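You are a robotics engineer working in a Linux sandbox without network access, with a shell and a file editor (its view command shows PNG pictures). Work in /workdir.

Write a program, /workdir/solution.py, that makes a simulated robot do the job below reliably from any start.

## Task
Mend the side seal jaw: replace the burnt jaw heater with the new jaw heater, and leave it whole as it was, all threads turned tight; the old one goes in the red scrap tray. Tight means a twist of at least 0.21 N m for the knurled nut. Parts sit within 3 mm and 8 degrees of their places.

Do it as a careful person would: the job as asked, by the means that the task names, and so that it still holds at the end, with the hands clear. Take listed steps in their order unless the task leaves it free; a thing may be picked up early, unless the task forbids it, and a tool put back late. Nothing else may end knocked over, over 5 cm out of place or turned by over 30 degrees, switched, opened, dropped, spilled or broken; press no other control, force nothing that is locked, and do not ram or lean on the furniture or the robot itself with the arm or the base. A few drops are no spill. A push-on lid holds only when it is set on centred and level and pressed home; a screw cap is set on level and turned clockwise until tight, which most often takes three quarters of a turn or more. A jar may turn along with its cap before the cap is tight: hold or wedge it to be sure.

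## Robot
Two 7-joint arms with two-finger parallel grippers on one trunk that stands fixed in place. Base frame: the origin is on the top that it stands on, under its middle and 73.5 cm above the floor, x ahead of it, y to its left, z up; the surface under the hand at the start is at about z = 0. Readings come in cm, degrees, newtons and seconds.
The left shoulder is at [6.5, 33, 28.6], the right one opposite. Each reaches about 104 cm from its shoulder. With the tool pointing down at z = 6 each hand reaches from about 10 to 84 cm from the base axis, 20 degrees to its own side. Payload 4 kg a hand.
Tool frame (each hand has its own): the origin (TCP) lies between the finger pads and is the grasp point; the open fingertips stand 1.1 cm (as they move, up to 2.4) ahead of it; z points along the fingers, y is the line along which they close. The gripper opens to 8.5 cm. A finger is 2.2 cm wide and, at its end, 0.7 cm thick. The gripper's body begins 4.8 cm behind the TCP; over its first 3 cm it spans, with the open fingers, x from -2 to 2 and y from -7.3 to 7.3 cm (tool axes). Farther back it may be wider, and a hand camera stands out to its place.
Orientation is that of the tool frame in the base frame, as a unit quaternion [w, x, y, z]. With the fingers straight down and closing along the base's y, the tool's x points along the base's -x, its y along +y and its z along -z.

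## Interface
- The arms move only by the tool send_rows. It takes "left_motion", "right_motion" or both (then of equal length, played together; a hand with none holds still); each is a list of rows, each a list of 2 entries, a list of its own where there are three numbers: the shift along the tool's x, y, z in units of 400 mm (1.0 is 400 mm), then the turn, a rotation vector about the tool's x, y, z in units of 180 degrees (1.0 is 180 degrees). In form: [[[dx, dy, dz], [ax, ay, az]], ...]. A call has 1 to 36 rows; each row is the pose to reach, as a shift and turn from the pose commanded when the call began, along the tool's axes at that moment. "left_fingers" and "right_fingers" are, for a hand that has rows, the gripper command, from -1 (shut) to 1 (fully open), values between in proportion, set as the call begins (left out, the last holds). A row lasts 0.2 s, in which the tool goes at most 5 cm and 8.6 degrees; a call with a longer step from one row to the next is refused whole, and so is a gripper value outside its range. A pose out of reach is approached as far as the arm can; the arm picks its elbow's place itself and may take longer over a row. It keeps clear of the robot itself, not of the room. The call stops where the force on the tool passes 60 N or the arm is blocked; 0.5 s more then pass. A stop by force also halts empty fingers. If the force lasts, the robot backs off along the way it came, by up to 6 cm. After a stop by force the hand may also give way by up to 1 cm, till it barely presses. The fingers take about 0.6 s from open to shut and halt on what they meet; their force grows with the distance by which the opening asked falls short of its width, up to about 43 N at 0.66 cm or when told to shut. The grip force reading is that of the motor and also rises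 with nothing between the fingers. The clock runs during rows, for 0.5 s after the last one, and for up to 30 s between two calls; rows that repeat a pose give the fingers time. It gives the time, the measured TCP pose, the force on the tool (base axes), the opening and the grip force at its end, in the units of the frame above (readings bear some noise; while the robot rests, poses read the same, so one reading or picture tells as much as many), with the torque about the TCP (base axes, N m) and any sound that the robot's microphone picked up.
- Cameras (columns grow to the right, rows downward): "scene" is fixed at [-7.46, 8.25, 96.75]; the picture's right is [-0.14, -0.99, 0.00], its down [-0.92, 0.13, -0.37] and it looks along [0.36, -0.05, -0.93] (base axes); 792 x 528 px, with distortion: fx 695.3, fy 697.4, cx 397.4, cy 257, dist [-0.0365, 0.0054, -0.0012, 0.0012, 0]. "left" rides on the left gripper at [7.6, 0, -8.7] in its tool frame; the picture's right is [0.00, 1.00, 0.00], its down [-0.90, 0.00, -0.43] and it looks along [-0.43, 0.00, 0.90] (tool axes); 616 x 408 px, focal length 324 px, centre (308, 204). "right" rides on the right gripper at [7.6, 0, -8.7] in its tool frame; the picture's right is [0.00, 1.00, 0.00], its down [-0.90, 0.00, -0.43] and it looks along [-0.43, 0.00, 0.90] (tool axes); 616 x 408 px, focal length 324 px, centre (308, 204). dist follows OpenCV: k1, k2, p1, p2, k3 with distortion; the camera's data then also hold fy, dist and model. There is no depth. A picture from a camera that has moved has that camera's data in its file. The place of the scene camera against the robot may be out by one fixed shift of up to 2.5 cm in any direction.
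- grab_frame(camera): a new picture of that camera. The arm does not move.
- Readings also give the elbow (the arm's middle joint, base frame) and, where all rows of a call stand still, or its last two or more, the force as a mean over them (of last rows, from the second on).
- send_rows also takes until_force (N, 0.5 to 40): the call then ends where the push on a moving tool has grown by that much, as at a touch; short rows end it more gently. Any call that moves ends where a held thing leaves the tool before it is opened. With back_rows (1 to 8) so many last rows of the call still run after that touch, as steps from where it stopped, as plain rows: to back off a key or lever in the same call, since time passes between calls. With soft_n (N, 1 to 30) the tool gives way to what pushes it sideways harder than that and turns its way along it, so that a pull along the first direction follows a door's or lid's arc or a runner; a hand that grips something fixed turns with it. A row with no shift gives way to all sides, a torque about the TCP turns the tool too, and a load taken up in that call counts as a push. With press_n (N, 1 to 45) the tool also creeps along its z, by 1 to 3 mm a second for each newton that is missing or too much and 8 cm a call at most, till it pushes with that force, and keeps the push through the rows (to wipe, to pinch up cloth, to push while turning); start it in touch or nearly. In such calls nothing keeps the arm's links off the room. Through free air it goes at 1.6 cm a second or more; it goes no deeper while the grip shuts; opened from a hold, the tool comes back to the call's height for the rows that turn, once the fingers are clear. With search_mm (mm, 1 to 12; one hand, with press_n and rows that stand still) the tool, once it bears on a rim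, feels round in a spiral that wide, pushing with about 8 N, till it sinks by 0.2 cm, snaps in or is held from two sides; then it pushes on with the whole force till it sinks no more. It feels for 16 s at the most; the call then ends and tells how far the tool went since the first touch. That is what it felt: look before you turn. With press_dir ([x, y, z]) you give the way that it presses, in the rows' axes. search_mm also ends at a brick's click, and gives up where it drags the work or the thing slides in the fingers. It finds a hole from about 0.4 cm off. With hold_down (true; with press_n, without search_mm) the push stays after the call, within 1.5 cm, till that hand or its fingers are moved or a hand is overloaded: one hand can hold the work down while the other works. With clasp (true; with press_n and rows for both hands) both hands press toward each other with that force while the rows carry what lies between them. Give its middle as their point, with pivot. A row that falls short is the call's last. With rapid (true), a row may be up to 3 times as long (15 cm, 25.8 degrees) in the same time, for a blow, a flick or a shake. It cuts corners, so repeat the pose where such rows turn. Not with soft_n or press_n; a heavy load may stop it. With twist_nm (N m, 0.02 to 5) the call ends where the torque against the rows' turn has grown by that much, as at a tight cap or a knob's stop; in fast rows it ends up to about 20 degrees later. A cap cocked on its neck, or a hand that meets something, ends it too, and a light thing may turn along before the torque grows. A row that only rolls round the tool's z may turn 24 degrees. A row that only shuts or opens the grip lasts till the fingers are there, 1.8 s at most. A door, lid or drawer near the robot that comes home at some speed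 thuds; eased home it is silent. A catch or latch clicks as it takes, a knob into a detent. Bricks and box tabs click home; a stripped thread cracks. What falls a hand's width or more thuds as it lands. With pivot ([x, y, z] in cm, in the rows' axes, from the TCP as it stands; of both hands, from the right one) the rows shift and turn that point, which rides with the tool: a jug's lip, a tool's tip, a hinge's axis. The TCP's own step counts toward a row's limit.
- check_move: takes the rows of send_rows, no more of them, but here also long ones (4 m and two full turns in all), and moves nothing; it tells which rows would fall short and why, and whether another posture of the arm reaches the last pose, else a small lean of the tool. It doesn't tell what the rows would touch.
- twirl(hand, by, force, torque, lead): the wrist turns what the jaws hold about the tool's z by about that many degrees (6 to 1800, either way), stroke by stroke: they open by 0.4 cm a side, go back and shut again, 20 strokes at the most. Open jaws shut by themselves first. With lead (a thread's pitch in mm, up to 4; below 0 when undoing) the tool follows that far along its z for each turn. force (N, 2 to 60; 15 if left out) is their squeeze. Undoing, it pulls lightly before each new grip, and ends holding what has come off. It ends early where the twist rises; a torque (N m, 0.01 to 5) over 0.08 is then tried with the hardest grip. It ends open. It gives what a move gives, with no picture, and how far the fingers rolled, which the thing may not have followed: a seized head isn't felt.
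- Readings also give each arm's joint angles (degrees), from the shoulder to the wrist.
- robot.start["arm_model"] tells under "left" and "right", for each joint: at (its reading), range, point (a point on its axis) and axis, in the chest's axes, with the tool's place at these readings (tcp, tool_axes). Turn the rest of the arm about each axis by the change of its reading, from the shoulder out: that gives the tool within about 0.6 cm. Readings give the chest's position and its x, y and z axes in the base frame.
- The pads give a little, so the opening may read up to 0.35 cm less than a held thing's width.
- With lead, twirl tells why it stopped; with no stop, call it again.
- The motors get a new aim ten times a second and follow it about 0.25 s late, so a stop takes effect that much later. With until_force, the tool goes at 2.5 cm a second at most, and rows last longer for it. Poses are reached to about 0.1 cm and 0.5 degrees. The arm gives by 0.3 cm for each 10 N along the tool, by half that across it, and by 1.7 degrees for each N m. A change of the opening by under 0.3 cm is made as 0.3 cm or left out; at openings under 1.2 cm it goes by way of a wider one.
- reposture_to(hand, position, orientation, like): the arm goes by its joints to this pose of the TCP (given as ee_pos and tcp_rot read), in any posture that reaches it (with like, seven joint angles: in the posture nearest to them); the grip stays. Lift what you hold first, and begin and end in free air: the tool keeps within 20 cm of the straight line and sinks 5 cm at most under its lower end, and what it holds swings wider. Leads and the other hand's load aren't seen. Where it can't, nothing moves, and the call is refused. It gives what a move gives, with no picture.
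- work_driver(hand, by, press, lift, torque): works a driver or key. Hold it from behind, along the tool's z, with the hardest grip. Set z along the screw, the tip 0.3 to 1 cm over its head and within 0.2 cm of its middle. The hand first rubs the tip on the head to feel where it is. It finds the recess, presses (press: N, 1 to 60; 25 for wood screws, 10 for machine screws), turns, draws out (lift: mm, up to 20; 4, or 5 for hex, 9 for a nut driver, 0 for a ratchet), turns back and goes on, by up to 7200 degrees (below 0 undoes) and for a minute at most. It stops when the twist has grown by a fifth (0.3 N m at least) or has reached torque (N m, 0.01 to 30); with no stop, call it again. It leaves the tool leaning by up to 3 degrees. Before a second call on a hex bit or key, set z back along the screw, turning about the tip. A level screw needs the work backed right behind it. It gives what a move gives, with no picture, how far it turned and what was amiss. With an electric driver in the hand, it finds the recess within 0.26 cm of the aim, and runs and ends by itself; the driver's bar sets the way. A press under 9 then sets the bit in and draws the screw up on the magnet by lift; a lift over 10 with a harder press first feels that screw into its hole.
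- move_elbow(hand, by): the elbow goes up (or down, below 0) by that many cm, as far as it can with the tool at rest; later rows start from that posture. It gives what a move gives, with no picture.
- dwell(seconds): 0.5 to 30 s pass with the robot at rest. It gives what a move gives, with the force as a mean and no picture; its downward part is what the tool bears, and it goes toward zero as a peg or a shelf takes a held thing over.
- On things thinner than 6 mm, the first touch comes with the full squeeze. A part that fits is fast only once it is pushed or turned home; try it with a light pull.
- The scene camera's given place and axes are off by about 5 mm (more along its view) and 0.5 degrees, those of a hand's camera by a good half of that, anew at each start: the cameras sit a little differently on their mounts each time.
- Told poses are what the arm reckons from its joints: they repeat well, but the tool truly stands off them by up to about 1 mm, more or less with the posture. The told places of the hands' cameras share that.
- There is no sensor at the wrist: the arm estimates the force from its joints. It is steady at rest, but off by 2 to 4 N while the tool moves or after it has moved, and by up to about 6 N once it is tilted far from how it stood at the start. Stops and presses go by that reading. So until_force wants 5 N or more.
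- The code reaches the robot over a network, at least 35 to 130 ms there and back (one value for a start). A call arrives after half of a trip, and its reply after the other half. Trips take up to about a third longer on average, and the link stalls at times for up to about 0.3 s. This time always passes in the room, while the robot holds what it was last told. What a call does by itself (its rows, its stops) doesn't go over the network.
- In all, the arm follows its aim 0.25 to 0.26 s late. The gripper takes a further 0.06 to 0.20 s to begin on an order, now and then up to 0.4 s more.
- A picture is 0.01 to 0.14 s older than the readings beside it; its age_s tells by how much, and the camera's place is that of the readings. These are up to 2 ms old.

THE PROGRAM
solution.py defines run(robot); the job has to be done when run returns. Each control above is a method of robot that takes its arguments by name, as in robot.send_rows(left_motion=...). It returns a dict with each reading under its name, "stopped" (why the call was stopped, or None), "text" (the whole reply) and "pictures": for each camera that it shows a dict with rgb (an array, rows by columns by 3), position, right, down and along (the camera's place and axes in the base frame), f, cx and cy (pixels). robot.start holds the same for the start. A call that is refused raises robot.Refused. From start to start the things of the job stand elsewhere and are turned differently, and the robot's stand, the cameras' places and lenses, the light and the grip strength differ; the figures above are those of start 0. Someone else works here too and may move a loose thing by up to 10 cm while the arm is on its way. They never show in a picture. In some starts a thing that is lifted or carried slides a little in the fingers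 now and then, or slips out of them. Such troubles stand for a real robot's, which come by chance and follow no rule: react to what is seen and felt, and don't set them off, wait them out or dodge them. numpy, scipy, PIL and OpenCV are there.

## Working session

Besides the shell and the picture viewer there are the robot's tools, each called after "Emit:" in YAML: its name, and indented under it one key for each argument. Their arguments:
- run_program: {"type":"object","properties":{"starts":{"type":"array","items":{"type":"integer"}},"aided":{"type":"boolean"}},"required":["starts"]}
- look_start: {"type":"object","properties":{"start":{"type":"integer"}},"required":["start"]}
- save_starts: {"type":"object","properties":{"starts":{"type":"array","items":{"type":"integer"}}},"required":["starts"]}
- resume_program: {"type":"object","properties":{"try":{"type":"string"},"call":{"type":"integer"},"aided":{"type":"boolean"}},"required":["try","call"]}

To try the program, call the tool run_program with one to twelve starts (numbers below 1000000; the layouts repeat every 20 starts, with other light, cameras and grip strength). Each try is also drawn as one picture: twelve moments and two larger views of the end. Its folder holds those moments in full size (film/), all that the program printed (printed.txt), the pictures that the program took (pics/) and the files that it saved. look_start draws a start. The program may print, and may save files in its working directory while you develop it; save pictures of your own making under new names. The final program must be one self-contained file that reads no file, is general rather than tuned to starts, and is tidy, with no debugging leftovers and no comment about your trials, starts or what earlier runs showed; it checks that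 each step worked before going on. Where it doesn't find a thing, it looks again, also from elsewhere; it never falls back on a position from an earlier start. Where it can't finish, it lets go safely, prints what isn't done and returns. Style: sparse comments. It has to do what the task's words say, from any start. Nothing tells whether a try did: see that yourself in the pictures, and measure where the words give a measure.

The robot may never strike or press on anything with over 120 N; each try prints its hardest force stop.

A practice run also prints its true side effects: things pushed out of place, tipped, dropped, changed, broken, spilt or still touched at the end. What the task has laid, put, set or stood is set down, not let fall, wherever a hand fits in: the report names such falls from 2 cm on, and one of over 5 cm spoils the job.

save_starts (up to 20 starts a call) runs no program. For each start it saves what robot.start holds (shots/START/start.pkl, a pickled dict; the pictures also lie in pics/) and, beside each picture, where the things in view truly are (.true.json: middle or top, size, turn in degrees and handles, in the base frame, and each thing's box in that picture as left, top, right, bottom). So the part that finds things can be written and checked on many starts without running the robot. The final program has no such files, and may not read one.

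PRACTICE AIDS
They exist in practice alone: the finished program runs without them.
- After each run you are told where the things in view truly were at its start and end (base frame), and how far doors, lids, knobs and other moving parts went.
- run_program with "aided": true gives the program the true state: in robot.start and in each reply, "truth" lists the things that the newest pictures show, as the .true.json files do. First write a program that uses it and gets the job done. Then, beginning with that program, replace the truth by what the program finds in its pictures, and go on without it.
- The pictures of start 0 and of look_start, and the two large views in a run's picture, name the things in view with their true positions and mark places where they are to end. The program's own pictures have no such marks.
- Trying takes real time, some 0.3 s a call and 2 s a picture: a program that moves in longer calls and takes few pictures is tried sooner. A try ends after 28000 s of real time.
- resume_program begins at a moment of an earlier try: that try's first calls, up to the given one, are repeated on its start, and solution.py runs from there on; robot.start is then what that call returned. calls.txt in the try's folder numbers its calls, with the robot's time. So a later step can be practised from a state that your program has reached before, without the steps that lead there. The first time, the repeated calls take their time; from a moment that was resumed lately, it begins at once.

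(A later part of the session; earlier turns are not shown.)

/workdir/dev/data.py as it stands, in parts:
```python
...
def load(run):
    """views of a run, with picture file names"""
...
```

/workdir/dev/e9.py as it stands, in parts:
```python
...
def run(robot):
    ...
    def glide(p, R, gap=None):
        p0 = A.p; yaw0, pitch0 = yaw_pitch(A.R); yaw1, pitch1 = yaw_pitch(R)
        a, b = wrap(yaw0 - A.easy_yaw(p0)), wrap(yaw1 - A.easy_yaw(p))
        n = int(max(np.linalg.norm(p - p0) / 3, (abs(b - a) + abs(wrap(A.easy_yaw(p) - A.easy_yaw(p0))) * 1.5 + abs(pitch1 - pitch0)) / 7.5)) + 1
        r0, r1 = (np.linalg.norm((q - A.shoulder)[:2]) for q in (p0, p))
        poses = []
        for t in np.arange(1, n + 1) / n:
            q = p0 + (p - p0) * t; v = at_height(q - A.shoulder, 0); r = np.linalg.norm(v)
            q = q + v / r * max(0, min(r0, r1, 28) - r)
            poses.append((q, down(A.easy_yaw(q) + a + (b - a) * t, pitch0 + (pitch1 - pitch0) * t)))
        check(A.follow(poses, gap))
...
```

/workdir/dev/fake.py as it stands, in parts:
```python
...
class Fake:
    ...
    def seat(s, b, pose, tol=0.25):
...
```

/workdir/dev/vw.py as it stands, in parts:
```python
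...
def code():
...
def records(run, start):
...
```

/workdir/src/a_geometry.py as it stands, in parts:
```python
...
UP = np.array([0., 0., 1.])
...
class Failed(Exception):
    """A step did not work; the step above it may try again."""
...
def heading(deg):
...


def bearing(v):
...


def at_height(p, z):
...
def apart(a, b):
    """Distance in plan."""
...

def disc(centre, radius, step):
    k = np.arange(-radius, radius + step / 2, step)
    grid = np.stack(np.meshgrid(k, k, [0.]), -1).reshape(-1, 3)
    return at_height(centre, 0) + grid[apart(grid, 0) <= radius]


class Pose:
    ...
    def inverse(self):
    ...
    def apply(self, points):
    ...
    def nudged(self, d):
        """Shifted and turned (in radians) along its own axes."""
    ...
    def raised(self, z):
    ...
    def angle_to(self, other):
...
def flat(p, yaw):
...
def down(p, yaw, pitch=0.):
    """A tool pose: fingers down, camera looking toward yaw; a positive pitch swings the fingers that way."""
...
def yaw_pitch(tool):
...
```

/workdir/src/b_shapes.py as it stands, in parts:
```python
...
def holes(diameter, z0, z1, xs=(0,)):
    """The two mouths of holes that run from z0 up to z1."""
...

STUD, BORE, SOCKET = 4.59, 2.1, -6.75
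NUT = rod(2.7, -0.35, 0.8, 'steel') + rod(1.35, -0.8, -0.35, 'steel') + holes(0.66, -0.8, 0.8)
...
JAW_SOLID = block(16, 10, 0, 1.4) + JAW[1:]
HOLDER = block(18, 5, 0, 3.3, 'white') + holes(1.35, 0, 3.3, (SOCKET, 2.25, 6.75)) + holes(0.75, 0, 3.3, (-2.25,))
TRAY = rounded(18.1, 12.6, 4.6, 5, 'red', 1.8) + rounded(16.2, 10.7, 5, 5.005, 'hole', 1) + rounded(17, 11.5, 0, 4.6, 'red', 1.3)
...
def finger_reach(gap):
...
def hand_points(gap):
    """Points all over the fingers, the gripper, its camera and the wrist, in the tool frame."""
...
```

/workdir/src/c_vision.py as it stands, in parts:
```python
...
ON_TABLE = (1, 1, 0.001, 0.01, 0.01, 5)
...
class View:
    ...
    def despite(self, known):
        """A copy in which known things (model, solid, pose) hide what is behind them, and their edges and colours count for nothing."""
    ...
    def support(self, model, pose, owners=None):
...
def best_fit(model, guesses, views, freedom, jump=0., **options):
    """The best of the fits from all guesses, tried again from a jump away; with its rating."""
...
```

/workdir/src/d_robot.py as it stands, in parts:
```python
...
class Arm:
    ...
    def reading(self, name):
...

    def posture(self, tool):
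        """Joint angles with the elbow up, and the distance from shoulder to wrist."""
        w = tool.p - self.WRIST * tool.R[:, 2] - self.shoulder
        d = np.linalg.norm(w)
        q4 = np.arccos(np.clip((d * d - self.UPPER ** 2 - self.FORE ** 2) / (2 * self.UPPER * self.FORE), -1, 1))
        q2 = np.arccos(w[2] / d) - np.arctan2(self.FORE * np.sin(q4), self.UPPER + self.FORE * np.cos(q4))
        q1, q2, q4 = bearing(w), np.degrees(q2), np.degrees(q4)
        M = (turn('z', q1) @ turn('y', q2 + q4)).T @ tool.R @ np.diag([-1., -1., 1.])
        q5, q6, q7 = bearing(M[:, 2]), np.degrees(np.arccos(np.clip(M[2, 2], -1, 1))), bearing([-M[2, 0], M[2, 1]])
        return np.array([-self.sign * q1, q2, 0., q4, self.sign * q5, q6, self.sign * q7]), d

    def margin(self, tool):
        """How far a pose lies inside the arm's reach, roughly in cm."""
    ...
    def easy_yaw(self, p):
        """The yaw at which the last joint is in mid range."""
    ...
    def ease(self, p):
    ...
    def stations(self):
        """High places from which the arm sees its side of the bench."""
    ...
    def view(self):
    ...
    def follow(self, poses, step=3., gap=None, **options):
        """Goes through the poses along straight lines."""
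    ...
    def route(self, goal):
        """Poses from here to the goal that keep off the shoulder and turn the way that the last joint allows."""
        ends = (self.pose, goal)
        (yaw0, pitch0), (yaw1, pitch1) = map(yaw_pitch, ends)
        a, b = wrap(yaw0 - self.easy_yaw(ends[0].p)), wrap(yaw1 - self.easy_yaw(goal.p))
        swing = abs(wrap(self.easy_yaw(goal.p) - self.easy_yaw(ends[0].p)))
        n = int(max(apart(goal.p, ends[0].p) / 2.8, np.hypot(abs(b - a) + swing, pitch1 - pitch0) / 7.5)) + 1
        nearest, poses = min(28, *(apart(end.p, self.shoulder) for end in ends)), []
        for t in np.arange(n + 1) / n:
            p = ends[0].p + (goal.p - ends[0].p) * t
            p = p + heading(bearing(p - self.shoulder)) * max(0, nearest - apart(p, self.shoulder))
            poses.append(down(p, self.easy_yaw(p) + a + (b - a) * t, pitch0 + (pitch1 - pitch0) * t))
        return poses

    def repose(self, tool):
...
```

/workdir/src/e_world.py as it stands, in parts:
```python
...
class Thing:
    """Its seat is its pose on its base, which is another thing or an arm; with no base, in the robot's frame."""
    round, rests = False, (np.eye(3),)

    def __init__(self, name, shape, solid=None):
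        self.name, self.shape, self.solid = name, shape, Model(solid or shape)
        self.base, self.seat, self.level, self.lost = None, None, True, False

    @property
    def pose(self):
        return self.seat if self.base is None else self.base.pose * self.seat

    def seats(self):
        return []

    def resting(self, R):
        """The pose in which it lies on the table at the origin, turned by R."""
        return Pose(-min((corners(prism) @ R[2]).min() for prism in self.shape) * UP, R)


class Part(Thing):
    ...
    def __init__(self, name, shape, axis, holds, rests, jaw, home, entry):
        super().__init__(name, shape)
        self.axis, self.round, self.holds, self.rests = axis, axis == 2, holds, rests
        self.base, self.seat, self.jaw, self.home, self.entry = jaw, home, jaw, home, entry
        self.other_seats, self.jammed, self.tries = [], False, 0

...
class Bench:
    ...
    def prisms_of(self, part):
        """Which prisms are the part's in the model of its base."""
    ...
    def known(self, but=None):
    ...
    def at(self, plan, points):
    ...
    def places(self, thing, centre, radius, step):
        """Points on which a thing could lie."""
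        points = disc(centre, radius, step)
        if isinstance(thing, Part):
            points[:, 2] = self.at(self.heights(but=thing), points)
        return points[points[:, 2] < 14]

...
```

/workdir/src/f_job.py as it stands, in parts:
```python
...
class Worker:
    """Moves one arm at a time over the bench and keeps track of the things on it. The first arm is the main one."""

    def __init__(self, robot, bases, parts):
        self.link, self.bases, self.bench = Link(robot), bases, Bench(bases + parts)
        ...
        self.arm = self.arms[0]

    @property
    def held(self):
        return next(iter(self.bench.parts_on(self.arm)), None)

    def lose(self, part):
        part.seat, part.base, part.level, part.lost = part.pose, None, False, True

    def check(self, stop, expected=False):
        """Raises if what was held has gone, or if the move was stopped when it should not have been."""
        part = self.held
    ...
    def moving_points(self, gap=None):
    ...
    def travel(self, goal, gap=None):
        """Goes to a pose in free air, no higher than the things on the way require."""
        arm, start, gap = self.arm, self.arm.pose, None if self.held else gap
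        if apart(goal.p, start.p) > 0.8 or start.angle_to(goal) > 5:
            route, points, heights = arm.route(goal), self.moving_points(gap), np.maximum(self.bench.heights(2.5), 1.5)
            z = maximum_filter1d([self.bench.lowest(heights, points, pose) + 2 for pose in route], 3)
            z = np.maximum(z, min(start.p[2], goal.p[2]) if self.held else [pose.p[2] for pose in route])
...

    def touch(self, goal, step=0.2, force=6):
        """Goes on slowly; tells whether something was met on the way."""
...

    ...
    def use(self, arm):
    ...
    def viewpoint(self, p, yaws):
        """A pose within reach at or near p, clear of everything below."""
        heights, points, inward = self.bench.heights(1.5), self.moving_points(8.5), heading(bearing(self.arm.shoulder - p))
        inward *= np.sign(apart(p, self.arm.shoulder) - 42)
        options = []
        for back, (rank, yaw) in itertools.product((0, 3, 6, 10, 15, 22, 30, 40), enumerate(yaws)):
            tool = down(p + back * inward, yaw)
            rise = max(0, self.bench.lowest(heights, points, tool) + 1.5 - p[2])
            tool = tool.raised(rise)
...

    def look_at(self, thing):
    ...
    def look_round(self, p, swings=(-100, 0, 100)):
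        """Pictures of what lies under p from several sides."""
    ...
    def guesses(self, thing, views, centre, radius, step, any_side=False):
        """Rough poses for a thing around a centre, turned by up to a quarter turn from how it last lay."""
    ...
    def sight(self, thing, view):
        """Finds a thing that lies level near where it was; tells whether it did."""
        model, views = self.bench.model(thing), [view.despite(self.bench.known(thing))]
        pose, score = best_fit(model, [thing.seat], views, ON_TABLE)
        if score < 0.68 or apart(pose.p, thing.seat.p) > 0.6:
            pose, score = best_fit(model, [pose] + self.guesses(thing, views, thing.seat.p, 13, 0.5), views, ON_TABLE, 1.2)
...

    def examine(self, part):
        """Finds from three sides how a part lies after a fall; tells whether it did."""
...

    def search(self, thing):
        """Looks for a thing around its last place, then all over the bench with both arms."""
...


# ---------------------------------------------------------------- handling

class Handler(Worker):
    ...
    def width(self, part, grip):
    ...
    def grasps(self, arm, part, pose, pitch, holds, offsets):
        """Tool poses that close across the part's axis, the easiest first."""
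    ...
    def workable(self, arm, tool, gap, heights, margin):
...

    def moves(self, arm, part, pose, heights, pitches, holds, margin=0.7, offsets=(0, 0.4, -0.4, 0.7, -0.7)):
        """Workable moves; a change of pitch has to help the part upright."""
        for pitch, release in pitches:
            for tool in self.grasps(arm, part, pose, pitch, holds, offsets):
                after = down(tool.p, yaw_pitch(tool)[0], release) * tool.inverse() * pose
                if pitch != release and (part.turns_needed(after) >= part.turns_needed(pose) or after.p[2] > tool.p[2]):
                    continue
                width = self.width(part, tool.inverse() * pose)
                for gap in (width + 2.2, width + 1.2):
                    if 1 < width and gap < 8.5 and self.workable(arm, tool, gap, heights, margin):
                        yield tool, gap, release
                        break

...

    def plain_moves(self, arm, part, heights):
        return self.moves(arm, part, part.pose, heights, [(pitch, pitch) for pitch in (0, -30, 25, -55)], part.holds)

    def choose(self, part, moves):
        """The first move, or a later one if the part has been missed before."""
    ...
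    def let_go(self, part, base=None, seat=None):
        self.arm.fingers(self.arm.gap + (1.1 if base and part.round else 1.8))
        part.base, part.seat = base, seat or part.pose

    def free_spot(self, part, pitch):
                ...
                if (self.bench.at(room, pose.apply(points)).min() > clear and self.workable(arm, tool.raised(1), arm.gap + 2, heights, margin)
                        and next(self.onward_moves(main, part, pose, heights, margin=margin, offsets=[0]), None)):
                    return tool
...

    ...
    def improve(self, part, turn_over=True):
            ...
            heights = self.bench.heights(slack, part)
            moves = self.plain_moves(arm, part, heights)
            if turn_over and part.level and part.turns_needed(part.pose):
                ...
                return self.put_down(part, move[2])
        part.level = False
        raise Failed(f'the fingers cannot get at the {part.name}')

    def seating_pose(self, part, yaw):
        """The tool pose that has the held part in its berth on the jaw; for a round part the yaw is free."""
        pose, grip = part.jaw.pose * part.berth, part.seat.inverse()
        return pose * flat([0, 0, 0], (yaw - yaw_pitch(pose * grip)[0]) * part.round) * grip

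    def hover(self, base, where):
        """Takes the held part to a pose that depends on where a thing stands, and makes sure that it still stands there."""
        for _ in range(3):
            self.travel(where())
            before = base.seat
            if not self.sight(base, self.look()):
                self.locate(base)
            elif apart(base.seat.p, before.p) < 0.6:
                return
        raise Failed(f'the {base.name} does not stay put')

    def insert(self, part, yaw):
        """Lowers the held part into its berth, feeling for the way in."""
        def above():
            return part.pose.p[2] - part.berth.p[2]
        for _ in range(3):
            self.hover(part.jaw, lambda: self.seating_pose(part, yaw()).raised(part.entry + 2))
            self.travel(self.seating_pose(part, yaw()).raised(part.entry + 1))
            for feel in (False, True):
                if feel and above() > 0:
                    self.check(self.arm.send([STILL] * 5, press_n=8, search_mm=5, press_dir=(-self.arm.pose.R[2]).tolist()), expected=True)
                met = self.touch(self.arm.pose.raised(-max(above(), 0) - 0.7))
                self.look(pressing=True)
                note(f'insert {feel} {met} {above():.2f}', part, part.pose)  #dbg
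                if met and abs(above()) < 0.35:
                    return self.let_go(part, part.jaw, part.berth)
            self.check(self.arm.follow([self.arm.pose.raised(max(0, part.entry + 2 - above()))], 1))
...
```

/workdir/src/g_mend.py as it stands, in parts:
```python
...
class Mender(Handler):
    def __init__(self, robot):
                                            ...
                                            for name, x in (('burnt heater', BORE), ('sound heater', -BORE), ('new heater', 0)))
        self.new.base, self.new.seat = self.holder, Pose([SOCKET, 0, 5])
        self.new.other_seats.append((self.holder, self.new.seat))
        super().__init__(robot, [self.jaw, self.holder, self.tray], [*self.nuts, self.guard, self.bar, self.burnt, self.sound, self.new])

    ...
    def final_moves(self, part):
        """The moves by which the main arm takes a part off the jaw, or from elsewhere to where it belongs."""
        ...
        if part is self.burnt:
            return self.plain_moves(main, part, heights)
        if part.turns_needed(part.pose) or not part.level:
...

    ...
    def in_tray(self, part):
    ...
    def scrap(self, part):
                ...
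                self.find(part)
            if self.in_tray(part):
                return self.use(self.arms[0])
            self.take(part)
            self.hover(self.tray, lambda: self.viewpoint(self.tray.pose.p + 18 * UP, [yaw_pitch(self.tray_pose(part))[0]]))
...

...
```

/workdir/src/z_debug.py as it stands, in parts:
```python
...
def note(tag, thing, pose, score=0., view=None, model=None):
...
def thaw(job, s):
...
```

```bash
cd /workdir && echo ---6; grep -A200 "INJECT burnt" runs/016_start6/log.txt | grep  'candidate\|examine\|leaning\|seen\|OOPS\|calibrate\|INJECT' | cut -c1-170 | head -40; grep -m1 -B7 "OOPS the arm fell" runs/016_start6/log.txt | cut -c1-200; echo ---3;  grep -m1 -B7 "OOPS the arm fell" runs/016_start3/log.txt | cut -c1-200; grep "survey heater" runs/016_start3/log.txt;  grep -A200 "INJECT burnt" runs/016_start6/log.txt | grep -o 'view [0-9]*' | head -8
```

```text
---6
INJECT burnt heater [14.0, 0.5, 23.1]
OOPS the burnt heater slipped out of the fingers call 173
candidate burnt heater [28.71, 4.44, 0.79] u [-0.3, 0.96, 0.0] score 0.31 sup 0.26 err [6.61, 31.84, -0.31] tilt 88 BIG
examine burnt heater [28.05, 7.97, 0.79] u [0.29, -0.96, -0.0] score 0.42 sup 0.00 
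leaning burnt heater [28.42, 9.05, -2.05] u [0.47, -0.68, -0.56] score 0.59 sup 0.00 
seen 1 False burnt heater [28.42, 9.05, -2.05] u [0.47, -0.68, -0.56] score 0.59  
candidate burnt heater [27.46, 7.79, 0.8] u [0.36, -0.93, -0.0] score 0.29 sup 0.41 
examine burnt heater [28.18, 8.08, 0.8] u [0.35, -0.94, -0.0] score 0.44 sup 0.45 
leaning burnt heater [28.33, 8.31, 0.05] u [0.32, -0.86, -0.39] score 0.43 sup 0.51 
seen 0 True burnt heater [28.18, 8.08, 0.8] u [0.35, -0.94, -0.0] score 0.44  
candidate burnt heater [46.69, 13.51, 0.79] u [0.02, 1.0, 0.0] score 0.38 sup 0.54 err [24.59, 40.91, -0.31] tilt 88 BIG
examine burnt heater [46.53, 12.57, 0.79] u [-0.02, -1.0, 0.0] score 0.32 sup 0.43 
leaning burnt heater [46.6, 12.55, 0.63] u [-0.01, -1.0, -0.01] score 0.34 sup 0.42 
seen 51 True burnt heater [46.53, 12.57, 0.79] u [-0.02, -1.0, 0.0] score 0.32  
candidate burnt heater [46.71, 16.34, 0.79] u [0.02, 1.0, -0.0] score 0.37 sup 0.53 
examine burnt heater [46.53, 15.67, 0.79] u [-0.02, -1.0, 0.0] score 0.33 sup 0.44 
leaning burnt heater [46.66, 15.71, 0.52] u [0.01, -1.0, -0.05] score 0.34 sup 0.45 
seen 51 True burnt heater [46.53, 15.67, 0.79] u [-0.02, -1.0, 0.0] score 0.33  
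candidate burnt heater [31.64, 9.07, 0.8] u [0.39, -0.92, 0.0] score 0.26 sup 0.00 
examine burnt heater [31.37, 9.94, 0.79] u [-0.36, 0.93, 0.0] score 0.32 sup 0.48 
leaning burnt heater [31.31, 9.73, 0.24] u [-0.34, 0.94, 0.07] score 0.39 sup 0.47 
seen 25 True burnt heater [31.37, 9.94, 0.79] u [-0.36, 0.93, 0.0] score 0.32  
candidate burnt heater [32.74, 5.68, 0.8] u [-0.36, 0.93, -0.0] score 0.22 sup 0.00 
examine burnt heater [32.17, 7.76, 0.79] u [-0.35, 0.94, 0.0] score 0.34 sup 0.00 
leaning burnt heater [32.1, 7.73, 0.43] u [-0.35, 0.94, 0.0] score 0.38 sup 0.00 
seen 23 False burnt heater [32.17, 7.76, 0.79] u [-0.35, 0.94, 0.0] score 0.34  
candidate burnt heater [58.07, 68.96, 0.79] u [-1.0, 0.04, 0.0] score 0.43 sup 0.00 
examine burnt heater [58.57, 68.85, 0.79] u [1.0, 0.03, 0.0] score 0.24 sup 0.37 
leaning burnt heater [58.62, 69.53, -0.14] u [1.0, 0.02, 0.03] score 0.38 sup 0.35 
seen 37 False burnt heater [58.62, 69.53, -0.14] u [1.0, 0.02, 0.03] score 0.38  
candidate burnt heater [48.74, 69.02, 0.79] u [1.0, 0.03, 0.0] score 0.43 sup 0.00 
examine burnt heater [48.69, 69.13, 0.8] u [1.0, -0.05, -0.0] score 0.25 sup 0.17 
leaning burnt heater [48.59, 69.51, -0.03] u [1.0, 0.02, 0.03] score 0.40 sup 0.48 
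seen 37 False burnt heater [48.59, 69.51, -0.03] u [1.0, 0.02, 0.03] score 0.40  
candidate burnt heater [24.23, 69.23, 0.79] u [-1.0, 0.04, 0.0] score 0.39 sup 0.30 
examine burnt heater [27.52, 69.57, 0.79] u [-1.0, -0.0, 0.0] score 0.37 sup 0.26 
leaning burnt heater [28.37, 69.57, 0.32] u [-0.98, 0.0, -0.19] score 0.40 sup 0.33 
seen 36 True burnt heater [27.52, 69.57, 0.79] u [-1.0, -0.0, 0.0] score 0.37  
candidate burnt heater [28.62, 69.2, 0.79] u [-1.0, 0.04, 0.0] score 0.35 sup 0.27 
examine burnt heater [25.07, 69.1, 0.79] u [-1.0, 0.04, 0.0] score 0.31 sup 0.29 
leaning burnt heater [27.99, 8.19, -0.33] u [-0.29, 0.94, 0.15] score 0.48 sup 0.00 err [5.89, 35.59, -1.43] tilt 88 BIG
seen 0 False burnt heater [27.99, 8.19, -0.33] u [-0.29, 0.94, 0.15] score 0.48  err [5.89, 35.59, -1.43] tilt 88 BIG
candidate burnt heater [-13.92, -1.93, 0.79] u [1.0, -0.06, 0.0] score 0.27 sup 0.00 err [-36.02, 25.47, -0.31] tilt 88 BIG
  404 t874.8 send_rows l n29 [-0.96, -3.3, 30.38] yp[-181.0, 0.0] g8.51 F[0.0, 0.0, -0.5] J[123, 9, 27, 98, -5, 74, -94]   
  405 t875.6 send_rows l n14 [-0.91, -3.28, 30.39] yp[-181.0, 0.0] g8.51 F[0.0, -0.1, -0.5] J[123, 9, 27, 98, -5, 74, -94]   
  406 t876.4 send_rows l n14 [-0.91, -3.28, 30.39] yp[-181.0, 0.0] g8.51 F[0.0, -0.1, -0.4] J[123, 9, 27, 98, -5, 74, -94]   
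  407 t877.1 send_rows l n14 [-0.9, -3.28, 30.43] yp[-181.0, 0.0] g8.51 F[0.0, -0.1, -0.5] J[123, 9, 27, 98, -5, 74, -94]   
OOPS the arm fell short call 407
---3
  470 t997.7 send_rows l n7 [45.39, 8.05, 12.76] yp[48.0, -0.0] g8.53 F[-0.8, -0.1, -0.4] J[169, -61, 98, 99, 62, 79, 49]   
  471 t997.7 grab_frame l n [45.39, 8.05, 12.76] yp[48.0, -0.0] g8.53 F[-0.8, -0.1, -0.4] J[169, -61, 98, 99, 62, 79, 49]   view 125
  472 t999.6 send_rows l n6 [45.31, 8.05, 26.48] yp[48.0, -0.0] g8.53 F[0.0, -0.2, -2.1] J[168, -51, 89, 86, 52, 93, 57]   
  473 t1001.3 send_rows l n15 [49.64, 5.46, 30.07] yp[81.0, -0.0] g8.53 F[-0.4, 1.8, 1.1] J[175, -51, 94, 71, 52, 99, 31]   
  474 t1002.1 send_rows l n9 [49.81, 5.41, 30.1] yp[82.0, -0.0] g8.53 F[-1.4, 0.1, 1.2] J[176, -51, 94, 70, 52, 99, 31]   
  475 t1002.8 send_rows l n9 [50.13, 5.41, 30.22] yp[84.0, -0.0] g8.53 F[-2.0, 1.4, 0.5] J[176, -51, 95, 70, 52, 98, 30]   
  476 t1003.6 send_rows l n9 [50.28, 5.41, 30.2] yp[84.0, -0.0] g8.53 F[-0.5, 0.1, 0.2] J[176, -51, 95, 70, 52, 98, 29]   
OOPS the arm fell short call 476
survey heater holder [47.77, -12.9, 0.0] u [0.0, -0.0, 1.0] score 0.79 sup 0.70 err [-0.03, 0.1, 0.0] tilt 0 dyaw -0.1
survey heater holder [47.76, -13.19, 0.0] u [-0.0, 0.0, 1.0] score 0.89 sup 0.86 err [-0.04, -0.19, 0.0] tilt 0 dyaw 0.3
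view 25
view 26
view 27
view 28
view 29
view 30
view 31
view 32
```

```bash
cd /workdir && for s in 7 4 1 9; do echo --- $s; grep -A140 "INJECT burnt" runs/016_start$s/log.txt | awk '/STEP/{exit} {print}' | grep  'candidate\|examine\|leaning\|seen\|OOPS\|calibrate\|INJECT\|shows\|hold' | cut -c1-150; done; grep -A30 -m1 "OOPS the arm fell" runs/016_start6/log.txt | grep '^  [0-9]' | cut -c1-150 | head -8
```

```text
--- 7
INJECT burnt heater [25.0, -17.3, 11.3]
OOPS the burnt heater slipped out of the fingers call 166
candidate burnt heater [21.95, -19.23, 1.2] u [-0.18, 0.98, 0.0] score 0.58 sup 0.74 err [0.05, -0.03, 0.1] tilt 88
calibrate jaw [22.2, 19.78, -0.0] u [-0.0, -0.0, 1.0] score 0.80 sup 0.90 err [-0.0, -0.02, 0.0] tilt 0 dyaw -0.6
examine burnt heater [21.92, -19.18, 1.2] u [-0.17, 0.98, 0.0] score 0.61 sup 0.78 err [0.02, 0.02, 0.1] tilt 88
leaning burnt heater [21.92, -19.18, 1.22] u [-0.17, 0.98, 0.03] score 0.63 sup 0.81 err [0.02, 0.02, 0.12] tilt 88
seen 55 True burnt heater [21.92, -19.18, 1.2] u [-0.17, 0.98, 0.0] score 0.61  err [0.02, 0.02, 0.1] tilt 88
--- 4
INJECT burnt heater [30.3, -25.7, 9.5]
OOPS the burnt heater slipped out of the fingers call 156
candidate burnt heater [30.34, -25.6, 4.7] u [0.0, -0.0, 1.0] score 0.67 sup 0.78 err [0.04, 0.0, 0.0] tilt 0
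examine burnt heater [30.36, -25.58, 4.7] u [0.0, -0.0, 1.0] score 0.67 sup 0.70 err [0.06, 0.02, -0.0] tilt 0
leaning burnt heater [30.35, -25.58, 4.57] u [-0.0, -0.0, 1.0] score 0.72 sup 0.88 err [0.05, 0.02, -0.13] tilt 0
seen 42 True burnt heater [30.36, -25.58, 4.7] u [0.0, -0.0, 1.0] score 0.67  err [0.06, 0.02, -0.0] tilt 0
shows burnt heater 0.80 burnt heater [30.38, -25.66, 4.7] u [0.0, -0.0, 1.0] score 0.72 sup 0.80 err [0.08, -0.06, -0.0] tilt 0
hold burnt heater [30.3, -27.1, 13.63] u [-0.0, 0.01, 1.0] score 0.62 sup 0.66 err [0.0, -0.1, 0.03] tilt 1
examine burnt heater [30.43, -29.02, 1.2] u [-0.0, 1.0, -0.0] score 0.56 sup 0.62 err [0.03, -0.02, 0.1] tilt 88
leaning burnt heater [30.4, -29.0, 0.96] u [0.0, 1.0, 0.04] score 0.70 sup 0.74 err [-0.0, 0.0, -0.14] tilt 88
seen 61 True burnt heater [30.4, -29.0, 0.96] u [0.0, 1.0, 0.04] score 0.70  err [-0.0, 0.0, -0.14] tilt 88
--- 1
INJECT burnt heater [37.3, 0.4, 20.5]
OOPS the burnt heater slipped out of the fingers call 165
candidate burnt heater [37.46, 0.44, 4.3] u [-0.0, -0.0, 1.0] score 0.73 sup 0.77 err [0.06, 0.04, -0.0] tilt 0
examine burnt heater [37.44, 0.46, 4.3] u [0.0, -0.0, 1.0] score 0.71 sup 0.54 err [0.04, 0.06, -0.0] tilt 0
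leaning burnt heater [37.44, 0.47, 4.23] u [-0.0, -0.0, 1.0] score 0.72 sup 0.62 err [0.04, 0.07, -0.07] tilt 0
seen 33 True burnt heater [37.44, 0.46, 4.3] u [0.0, -0.0, 1.0] score 0.71  err [0.04, 0.06, -0.0] tilt 0
shows burnt heater 0.72 burnt heater [37.51, 0.41, 4.3] u [-0.0, -0.0, 1.0] score 0.66 sup 0.72 err [0.11, 0.01, -0.0] tilt 0
hold burnt heater [30.31, -16.91, 13.39] u [0.0, -0.0, 1.0] score 0.62 sup 0.69 err [0.01, 0.09, -0.11] tilt 0
examine burnt heater [30.49, -18.13, 1.19] u [0.0, 1.0, 0.0] score 0.63 sup 0.61 err [-0.01, -0.03, 0.09] tilt 88
leaning burnt heater [30.48, -18.09, 1.07] u [0.0, 1.0, 0.03] score 0.67 sup 0.78 err [-0.02, 0.01, -0.03] tilt 88
seen 59 True burnt heater [30.49, -18.13, 1.19] u [0.0, 1.0, 0.0] score 0.63  err [-0.01, -0.03, 0.09] tilt 88
--- 9
INJECT burnt heater [26.2, 8.7, 13.1]
OOPS the burnt heater slipped out of the fingers call 167
candidate burnt heater [28.95, 0.61, 0.79] u [-0.39, -0.92, 0.0] score 0.70 sup 0.64 err [-0.05, -0.09, 0.09] tilt 88
examine burnt heater [28.94, 0.61, 0.79] u [-0.4, -0.92, 0.0] score 0.71 sup 0.55 err [-0.06, -0.09, 0.09] tilt 88
leaning burnt heater [28.94, 0.58, 0.67] u [-0.4, -0.92, 0.03] score 0.79 sup 0.76 err [-0.06, -0.12, -0.03] tilt 88
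seen 54 True burnt heater [28.94, 0.61, 0.79] u [-0.4, -0.92, 0.0] score 0.71  err [-0.06, -0.09, 0.09] tilt 88
shows burnt heater 0.70 burnt heater [28.99, 0.7, 0.79] u [-0.41, -0.91, 0.0] score 0.70 sup 0.70 err [-0.01, 0.0, 0.09] tilt 88
hold burnt heater [30.43, -11.42, 16.08] u [0.0, 1.0, -0.0] score 0.69 sup 0.66 err [0.03, 0.08, -0.12] tilt 88
examine burnt heater [31.12, -11.71, 1.19] u [0.03, 1.0, 0.0] score 0.63 sup 0.60 err [0.02, -0.11, 0.09] tilt 88
leaning burnt heater [31.11, -11.7, 1.09] u [0.04, 1.0, 0.04] score 0.67 sup 0.71 err [0.01, -0.1, -0.01] tilt 88
seen 61 True burnt heater [31.12, -11.71, 1.19] u [0.03, 1.0, 0.0] score 0.63  err [0.02, -0.11, 0.09] tilt 88
  408 t877.9 send_rows l n5 [-0.91, -3.28, 30.43] yp[-181.0, 0.0] g8.51 F[0.0, -0.1, -0.4] J[123, 9, 27, 98, -5, 74, -94]   
  409 t878.7 send_rows l n8 [-0.91, -3.28, 30.43] yp[-181.0, 0.0] g8.51 F[0.0, 0.0, -0.5] J[123, 9, 27, 98, -5, 74, -94]   
  410 t879.5 send_rows l n8 [-0.91, -3.28, 30.43] yp[-181.0, 0.0] g8.51 F[-0.1, 0.0, -0.4] J[123, 9, 27, 98, -5, 74, -94]   
  411 t880.2 send_rows l n8 [-0.91, -3.28, 30.43] yp[-181.0, 0.0] g8.51 F[0.0, -0.1, -0.5] J[123, 9, 27, 98, -5, 74, -94]   
```

```bash
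cd /workdir && python3 - <<'EOF'
def sub(p, *pairs):
    s=open(p).read()
    for a,b in pairs:
        assert s.count(a)==1,(p,a,s.count(a)); s=s.replace(a,b)
    open(p,'w').write(s)
sub('src/a_geometry.py',('''def disc(''','''def kept_off(p, centre, radius):
    return p + heading(bearing(p - centre)) * max(0, radius - apart(p, centre))


def disc('''))
sub('src/d_robot.py',
('''        """Poses from here to the goal that keep off the shoulder and turn the way that the last joint allows."""''','''        """Poses from here to the goal that keep off the shoulder and the trunk and turn the way that the last joint allows."""'''),
('''        nearest, poses = min(28, *(apart(end.p, self.shoulder) for end in ends)), []
''','''        poses = []
'''),
('''            p = p + heading(bearing(p - self.shoulder)) * max(0, nearest - apart(p, self.shoulder))
''','''            for centre, radius in ((self.shoulder, 28), (0, 17)):
                p = kept_off(p, centre, min(radius, *(apart(end.p, centre) for end in ends)))
'''),
('''    def posture(self, tool):''','''    @property
    def wound_up(self):
        """Whether the shoulder's joints have wandered toward their limits."""
        return np.abs(self.reading('joint angles'))[[0, 2]].max() > 130

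    def posture(self, tool):'''))
sub('src/e_world.py',
('''    round, rests = False, (np.eye(3),)
''','''    round, rests, turns = False, (np.eye(3),), (0,)
'''),
("self.other_seats, self.jammed, self.tries = [], False, 0","self.other_seats, self.jammed, self.fell, self.tries = [], False, False, 0"),
('''            points[:, 2] = self.at(self.heights(but=thing), points)
''','''            table = cv2.erode(cv2.morphologyEx(self.bare, cv2.MORPH_CLOSE, np.ones((51, 51), np.uint8)), np.ones((7, 7), np.uint8))
            points = points[(self.at(table, points) > 0) & (points[:, 0] > 2)]
            points[:, 2] = self.at(self.heights(but=thing), points)
'''))
sub('src/f_job.py',
("part.seat, part.base, part.level, part.lost = part.pose, None, False, True","part.seat, part.base, part.level, part.lost, part.fell = part.pose, None, False, True, True"),
('''        arm, start, gap = self.arm, self.arm.pose, None if self.held else gap
        if apart(goal.p, start.p) > 0.8 or start.angle_to(goal) > 5:
            route, points, heights = arm.route(goal), self.moving_points(gap), np.maximum(self.bench.heights(2.5), 1.5)
''','''        arm, gap = self.arm, None if self.held else gap
        if apart(goal.p, arm.pose.p) > 0.8 or arm.pose.angle_to(goal) > 5:
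            if arm.wound_up:
                self.unwind()
            start, route, points, heights = arm.pose, arm.route(goal), self.moving_points(gap), np.maximum(self.bench.heights(2.5), 1.5)
'''),
('''    def touch(self, goal''','''    def unwind(self):
        """Brings the arm back to its plain posture, high over the bench."""
        arm = self.arm
        self.check(arm.follow([arm.pose.raised(max(0, 38 - arm.pose.p[2]))], 1.5))
        arm.repose(self.viewpoint(at_height(arm.pose.p, 40), [arm.easy_yaw(arm.pose.p)]))
        self.check(None)

    def touch(self, goal'''),
('''        heights, points, inward = self.bench.heights(1.5), self.moving_points(8.5), heading(bearing(self.arm.shoulder - p))
        inward *= np.sign(apart(p, self.arm.shoulder) - 42)
        options = []
''','''        heights, points, p, options = self.bench.heights(1.5), self.moving_points(8.5), kept_off(p, 0, 13), []
        inward = heading(bearing(self.arm.shoulder - p)) * np.sign(apart(p, self.arm.shoulder) - 42)
'''),
("            tool = down(p + back * inward, yaw)\n","            tool = down(kept_off(p + back * inward, 0, 13), yaw)\n"),
("        pose, score = best_fit(model, [thing.seat], views, ON_TABLE)\n        if score < 0.68","        pose, score = best_fit(model, [thing.seat * flat([0, 0, 0], yaw) for yaw in thing.turns], views, ON_TABLE)\n        if score < 0.68"),
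("        part.base, part.seat = base, seat or part.pose\n","        part.base, part.seat, part.fell = base, seat or part.pose, False\n"),
('''        for pitch, release in pitches:
            for tool in self.grasps(arm, part, pose, pitch, holds, offsets):
''','''        for lift, (pitch, release) in itertools.product((0, 0.5, 1) if cramped else [0], pitches):
            for tool in self.grasps(arm, part, pose, pitch, holds, (0, 0.4, -0.4, 0.7, -0.7) if cramped else [0]):
'''),
("margin=0.7, offsets=(0, 0.4, -0.4, 0.7, -0.7)):\n        \"\"\"Workable moves; a change of pitch has to help the part upright.\"\"\"","margin=0.7, cramped=True):\n        \"\"\"Workable moves, if need be off centre or shallow; a change of pitch has to help the part upright.\"\"\""),
("margin=margin, offsets=[0])","margin=margin, cramped=False)"),
('''                width = self.width(part, tool.inverse() * pose)
                for gap in (width + 2.2, width + 1.2):
                    if 1 < width and gap < 8.5 and self.workable(arm, tool, gap, heights, margin):
''','''                width, tool = self.width(part, tool.inverse() * pose), tool.raised(lift)
                if width < 1 or lift and self.width(part, tool.raised(0.7).inverse() * pose) < width - 0.1:
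                    continue
                for gap in (width + 2.2, width + 1.2):
                    if gap < 8.5 and self.workable(arm, tool, gap, heights, margin):
'''))
s=open('src/f_job.py').read()
a=s.index('    def search(self, thing):'); b=s.index('# ---------------------------------------------------------------- handling')
s=s[:a]+'''    def use_for(self, p):
        self.use(max(self.arms, key=lambda arm: min(arm.ease(p), 1 + (arm is self.arms[0]))))

    def search(self, thing):
        """Looks for a thing around its last place, then all over the bench."""
        last, model, tried = thing.seat, self.bench.model(thing), []
        spots = [at_height(base.pose.p, 26) for base in self.bases] + [p for arm in self.arms for p in arm.stations()]
        spots = [at_height(last.p, 24)] + sorted((p for p in spots if apart(p, last.p) > 8), key=lambda p: apart(p, last.p))
        for index, p in enumerate(spots):
            with contextlib.suppress(Failed):
                self.use_for(p)
                thing.seat = last
                views = [view.despite(self.bench.known(thing)) for view in self.look_round(p)]
                found = [best_fit(model, [guess], views, ON_TABLE) for guess in self.guesses(thing, views, p, 35, 0.5, True)]
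                looks = 0
                for pose, score in sorted(found, key=lambda entry: -entry[1]):
                    worth = score > (0.22 if apart(pose.p, last.p) < 12 else 0.4 if index < 4 else 0.3)
                    if not worth or looks == 2 or any(apart(pose.p, other) < 2.5 for other in tried):
                        continue
                    note('candidate', thing, pose, score, views[-1], model)  #dbg
                    tried.append(pose.p)
                    self.use_for(pose.p + 8 * UP)
                    thing.seat, looks = pose, looks + 1
                    if self.examine(thing) if isinstance(thing, Part) else self.sight(thing, self.look_at(thing)):
                        return
        thing.seat = last
        raise Failed(f'the {thing.name} is nowhere to be seen')


'''+s[b:]
open('src/f_job.py','w').write(s)
sub('src/g_mend.py',
('''        self.new.other_seats.append((self.holder, self.new.seat))
''','''        self.new.other_seats, self.holder.turns = [(self.holder, Pose([x, 0, 5])) for x in SOCKETS], (0, 180)
'''),
("Pose([SOCKET, 0, 5])","Pose([SOCKETS[0], 0, 5])"),
('''            if self.in_tray(part):
                return self.use(self.arms[0])
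''','''            if self.in_tray(part) and not (part.fell and part.tries < 3 and self.choose(part, self.final_moves(part))):
                return self.use(self.arms[0])
'''))
sub('src/b_shapes.py',("STUD, BORE, SOCKET = 4.59, 2.1, -6.75","STUD, BORE, SOCKETS = 4.59, 2.1, (-6.75, 2.25, 6.75)"),("holes(1.35, 0, 3.3, (SOCKET, 2.25, 6.75))","holes(1.35, 0, 3.3, SOCKETS)"))
EOF
cat > dev/t26.py <<'EOF'
"""holder flip discrimination in close views"""
import sys, time, glob, re, pickle, zlib; sys.path.insert(0,'/workdir/dev'); import vw, cv2, numpy as np, types
G=vw.code(); globals().update({k:v for k,v in G.items() if not k.startswith('__') and k not in ('time',)}); G['note']=lambda *a:0
for run,starts in ((14,range(6)),(16,range(10))):
  for st in starts:
    R=vw.records(run,st); r=next((r for r in R if r['step']=='fit the new heater'),None)
    if not r: continue
    job=Mender(types.SimpleNamespace(start=dict(clock=0))); T={t['name']:t for t in r['truth']}
    if 'heater holder' not in T: continue
    t=T['heater holder']; m=job.bench.model(job.holder); v=vw.view(G,r)
    out=[best_fit(m,[flat(at_height(t['centre'],0),t['yaw']+a)],[v],ON_TABLE) for a in (0,180)]
    print(run,st,[round(o[1],2) for o in out],[round(v.support(m,o[0],job.bench.prisms_of(job.new)),2) for o in out], np.round(r['p']))
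EOF
python3 dev/t26.py
cat > dev/t27.py <<'EOF'
"""moves for a saved state: t27.py state.pkl part"""
import sys, time, glob, re, pickle, zlib; sys.path.insert(0,'/workdir/dev'); import vw, cv2, numpy as np, types
G=vw.code(); globals().update({k:v for k,v in G.items() if not k.startswith('__') and k not in ('time',)}); G['note']=lambda *a:0
job=Mender(types.SimpleNamespace(start=dict(clock=0))); thaw(job,pickle.loads(zlib.decompress(open(sys.argv[1],'rb').read()))); part=[p for p in job.bench.things if p.name==sys.argv[2]][0]
print(np.round(job.jaw.pose.inverse().apply(part.pose.p),1), np.round(part.pose.R,2), part.level)
for slack,arm in itertools.product((0.5,0),job.arms):
    t0=time.time(); h=job.bench.heights(slack,part); M=list(job.plain_moves(arm,part,h)); print(slack,arm.side,len(M),[(np.round(m[0].p,1).tolist(),np.round(yaw_pitch(m[0])).tolist(),round(m[1],1)) for m in M[:2]],f'{time.time()-t0:.1f}s')
EOF
python3 dev/t27.py $(ls runs/016_start9/state_2[89]*.pkl | tail -1) "terminal bar"
```

```text
14 0 [0.92, 0.76] [0.7, 0.04] [ 40. -20.  20.]
14 1 [0.94, 0.78] [0.7, 0.1] [ 48. -12.  20.]
14 2 [0.91, 0.76] [0.71, 0.17] [ 51. -18.  20.]
14 3 [0.95, 0.78] [0.72, 0.05] [ 48. -13.  20.]
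14 4 [0.94, 0.79] [0.74, 0.06] [ 44. -18.  20.]
14 5 [0.8, 0.63] [0.69, 0.01] [ 46. -11.  20.]
16 1 [0.94, 0.77] [0.76, 0.03] [ 48. -13.  20.]
16 2 [0.91, 0.75] [0.73, 0.2] [ 51. -18.  20.]
16 3 [0.95, 0.79] [0.76, 0.06] [ 48. -13.  20.]
16 4 [0.94, 0.79] [0.73, 0.04] [ 44. -18.  20.]
16 5 [0.81, 0.63] [0.7, 0.11] [ 46. -11.  20.]
16 7 [0.93, 0.73] [0.65, 0.02] [ 41. -18.  20.]
16 9 [0.93, 0.75] [0.5, 0.03] [ 48. -16.  20.]
[-1.3 -6.3  1.4] [[ 0.76  0.   -0.65]
 [ 0.65 -0.    0.76]
 [-0.   -1.   -0.  ]] False
0.5 right 0 [] 0.3s
0.5 left 0 [] 0.3s
0 right 0 [] 0.3s
0 left 0 [] 0.4s
```

```bash
cd /workdir && cat >> dev/t27.py <<'EOF'
if len(sys.argv)>3:
  h=job.bench.heights(0,part)
  for pitch in (0,-30,25,-55,45):
    for tool in job.grasps(job.arms[0],part,part.pose,pitch,part.holds,[0]):
        P=hand_points(job.width(part,tool.inverse()*part.pose)+1.2); W=tool.apply(P); need=job.bench.at(h,W)-W[:,2]; k=need.argmax()
        print(np.round(job.jaw.pose.inverse().apply(tool.p),1),np.round(yaw_pitch(tool)),[float(round(a.margin(tool),1)) for a in job.arms],round(need[k],1),np.round(P[k],1),np.round(job.jaw.pose.inverse().apply(W[k]),1))
EOF
python3 dev/t27.py $(ls runs/016_start9/state_2[89]*.pkl | tail -1) "terminal bar" v | tail -30; python3 dev/vw.py 16 9 $(python3 -c "
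import json; n=len(json.load(open('/workdir/runs/016_start9/views.json'))); print(f'{n-3},{n-2},{n-1}')") 0.8 3
```

```text
[-1.3 -6.3  3.1] [-139.    0.] [16.7, 5.4] 4.5 [ 1.8 -4.4 -1.3] [ 0.7 -2.   4.5]
[-1.3 -6.3  3.1] [41.  0.] [1.6, 5.4] 4.5 [-1.8  4.4 -1.3] [ 0.7 -2.   4.5]
[ 2.2 -6.4  3.1] [-139.    0.] [17.6, 5.6] 4.5 [-1.8 -4.4 -1.3] [ 0.6 -2.   4.5]
[ 2.2 -6.4  3.1] [41.  0.] [1.3, 5.6] 4.5 [ 1.8  4.4 -1.3] [ 0.6 -2.   4.5]
[-4.8 -6.2  3.1] [-139.    0.] [14.7, 5.5] 4.5 [ 1.8 -4.4 -1.3] [-2.8 -1.9  4.5]
[-4.8 -6.2  3.1] [41.  0.] [1.9, 5.5] 4.5 [-1.8  4.4 -1.3] [-2.8 -1.9  4.5]
[-2.  -6.3  2.8] [-139.  -30.] [0.5, 0.4] 6.0 [-1.8 -4.4 -1.3] [-4.1 -1.8  3.1]
[-0.5 -6.3  2.8] [ 41. -30.] [0.0, 0.5] 6.0 [-1.8  4.4 -1.3] [ 1.9 -2.   3.1]
[ 1.5 -6.4  2.8] [-139.  -30.] [1.4, 0.1] 5.9 [-1.8 -4.4 -1.3] [-0.6 -1.9  3.1]
[ 3.  -6.5  2.8] [ 41. -30.] [0.0, 0.8] 3.6 [ 0.7  5.5 -4.8] [ 5.  -1.   7.3]
[-5.5 -6.2  2.8] [-139.  -30.] [-0.6, 0.7] 7.0 [ -4.7  -4.7 -22.6] [-20.7  -1.   20. ]
[-4.  -6.2  2.8] [ 41. -30.] [-0.0, 0.2] 5.0 [ 0.   4.4 -1.3] [-3.2 -1.8  4. ]
[-0.6 -6.3  2.8] [-139.   25.] [9.0, 8.6] 5.7 [ 1.8 -4.4 -1.3] [ 1.7 -2.   3.3]
[-1.9 -6.3  2.8] [41. 25.] [3.8, 8.1] 5.7 [ 1.8  4.4 -1.3] [-4.  -1.8  3.3]
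[ 2.9 -6.5  2.8] [-139.   25.] [7.6, 10.3] 4.2 [-1.8 -4.4 -1.3] [ 2.  -2.   4.8]
[ 1.6 -6.4  2.8] [41. 25.] [4.3, 6.8] 5.7 [ 1.8  4.4 -1.3] [-0.5 -1.9  3.3]
[-4.1 -6.2  2.8] [-139.   25.] [10.4, 7.3] 5.0 [ 0.  -4.4 -1.3] [-3.4 -1.8  4. ]
[-5.4 -6.2  2.8] [41. 25.] [2.2, 9.6] 4.2 [-1.8  4.4 -1.3] [-4.2 -1.8  4.8]
[-2.4 -6.3  2.5] [-139.  -55.] [-1.3, -1.4] 17.6 [ -4.7  -4.7 -18.8] [-20.3  -1.    9.4]
[-0.2 -6.4  2.5] [ 41. -55.] [-5.3, -1.2] 11.1 [ -4.7  -4.7 -30.2] [ 27.1 -11.9  15.9]
[ 1.1 -6.4  2.5] [-139.  -55.] [-1.8, -1.9] 14.3 [ -4.7  -4.7 -24.5] [-21.5  -1.   12.7]
[ 3.3 -6.5  2.5] [ 41. -55.] [-6.1, -0.8] 14.3 [ -4.7  -4.7 -24.5] [ 25.9 -11.9  12.7]
[-5.9 -6.2  2.5] [-139.  -55.] [-0.7, -1.0] 19.8 [ -4.7  -4.7 -15. ] [-20.7  -1.    7.2]
[-3.7 -6.2  2.5] [ 41. -55.] [-1.0, -1.7] 8.9 [ -4.7  -4.7 -34. ] [ 26.7 -11.9  18.1]
[-0.3 -6.3  2.7] [-139.   45.] [0.9, 13.6] 6.7 [ 1.8 -4.4 -1.3] [ 2.1 -2.   2.3]
[-2.2 -6.3  2.7] [41. 45.] [-1.6, 12.8] 13.0 [  4.7   4.7 -20.7] [-20.  -1.  14.]
[ 3.2 -6.5  2.7] [-139.   45.] [-2.5, 14.2] 7.7 [  4.7   4.7 -28.3] [ 26.4 -11.9  19.3]
[ 1.3 -6.4  2.7] [41. 45.] [-1.9, 10.8] 9.0 [  4.7   4.7 -26.4] [-20.6  -1.   18. ]
[-3.8 -6.2  2.7] [-139.   45.] [3.0, 11.6] 6.7 [ 1.8 -4.4 -1.3] [-1.4 -1.9  2.3]
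[-5.7 -6.2  2.7] [41. 45.] [-1.3, 14.5] 15.7 [  4.7   4.7 -16.9] [-20.9  -1.   11.3]
```

View /tmp/m.png

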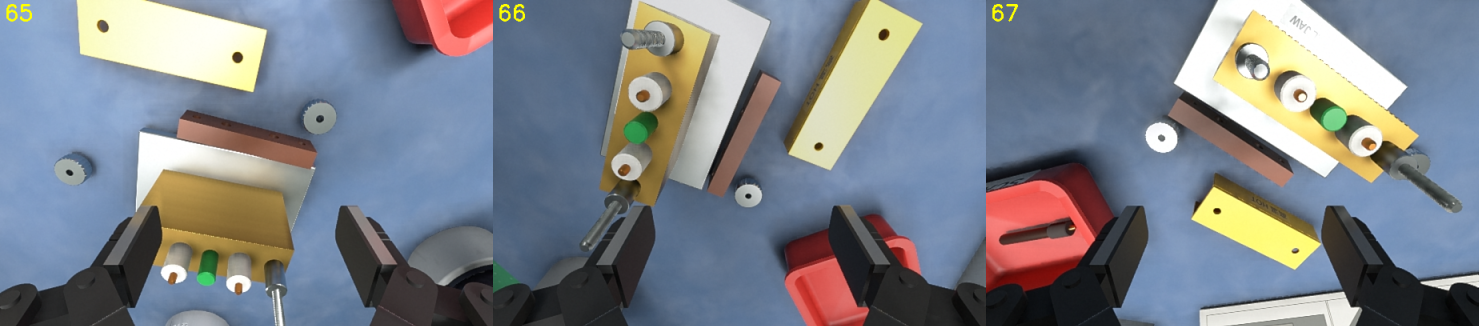

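```bash
cd /workdir && python3 - <<'EOF'
def sub(p, *pairs):
    s=open(p).read()
    for a,b in pairs:
        assert s.count(a)==1,(p,a,s.count(a)); s=s.replace(a,b)
    open(p,'w').write(s)
sub('src/f_job.py',
('''    def plain_moves(self, arm, part, heights):
        return self.moves(arm, part, part.pose, heights, [(pitch, pitch) for pitch in (0, -30, 25, -55)], part.holds)
''','''    def plain_moves(self, arm, part, pose, heights, **limits):
        return self.moves(arm, part, pose, heights, [(pitch, pitch) for pitch in (0, -30, 25, -55)], part.holds, **limits)
'''),
("moves = self.plain_moves(arm, part, heights)","moves = self.plain_moves(arm, part, part.pose, heights)"),
('''        part.level = False
        raise Failed(f'the fingers cannot get at the {part.name}')
''','''        part.level = False
        self.drag(part)

    def drags(self, part):
        """Arms, tool poses and shifts that draw a part over free ground to where it can be gripped."""
        pose, points = part.pose, part.pose.apply(self.bench.model(part).points)
        ground, near, roomy = (self.bench.heights(slack, part) for slack in (0, 0.5, 1))
        for length, angle in itertools.product((3, 5, 8, 12), range(0, 360, 30)):
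            path = [d * heading(bearing(part.jaw.pose.R[:, 0]) + angle) for d in np.arange(length + 1)]
            end = Pose(pose.p + path[-1], pose.R)
            if max(self.bench.at(ground, points + shift).max() for shift in path[2:]) > points[:, 2].min() + 0.4:
                continue
            if not any(next(self.plain_moves(arm, part, end, roomy, cramped=False), None) for arm in self.arms):
                continue
            for arm, pitch, swing in itertools.product(self.arms, (0, -20, 20), sorted(range(-150, 151, 15), key=abs)):
                tool = down(pose.p, arm.easy_yaw(pose.p) + swing, pitch).nudged([0, 0, -finger_reach(0), 0, 0, 0]).raised(0.6)
                if all(self.workable(arm, Pose(tool.p + shift, tool.R), 0, near, 0.7) for shift in path):
                    yield arm, tool, path[-1]
                    break

    def drag(self, part):
        """Draws a part that the fingers cannot get round into the open, with the fingertips on its top."""
        move = self.choose(part, self.drags(part))
        if not move:
            raise Failed(f'the fingers cannot get at the {part.name}')
        arm, tool, shift = move
        part.tries += 1
        self.use(arm)
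        self.travel(tool.raised(6), 0)
        self.touch(tool.raised(-1.8), 0.3)
        self.check(arm.follow([Pose(arm.pose.p + shift, tool.R)], 0.4, press_n=7, press_dir=(-arm.pose.R[2]).tolist()), expected=True)
        self.check(arm.follow([arm.pose.raised(4)], 1))
        part.seat = Pose(part.seat.p + shift * 0.8, part.seat.R)
'''))
sub('src/g_mend.py',("self.plain_moves(main, part, heights)","self.plain_moves(main, part, part.pose, heights)"))
EOF
sed -i 's/job.plain_moves(arm,part,h)/job.plain_moves(arm,part,part.pose,h)/' dev/t27.py dev/t23.py; echo 't0=time.time(); print([(a.side,np.round(t.p,1),np.round(yaw_pitch(t)),np.round(s,1)) for a,t,s in itertools.islice(job.drags(part),3)],time.time()-t0)' >> dev/t27.py
python3 dev/t27.py $(ls runs/016_start9/state_2[89]*.pkl | tail -1) "terminal bar" | tail -1; grep STEP runs/016_start9/log.txt | tail -2; ls runs/016_start9/
```

```text
[] 0.09984731674194336
STEP fit the new heater call 198 t 417.9
STEP fit the terminal bar call 218 t 456.1
calls.txt
film
film.png
log.txt
pics
printed.txt
solution.py
state_112.pkl
state_126.pkl
state_137.pkl
state_154.pkl
state_157.pkl
state_167.pkl
state_17.pkl
state_198.pkl
state_218.pkl
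state_221.pkl
state_232.pkl
state_241.pkl
state_249.pkl
state_258.pkl
state_266.pkl
state_275.pkl
state_285.pkl
state_64.pkl
state_8.pkl
views.json
```

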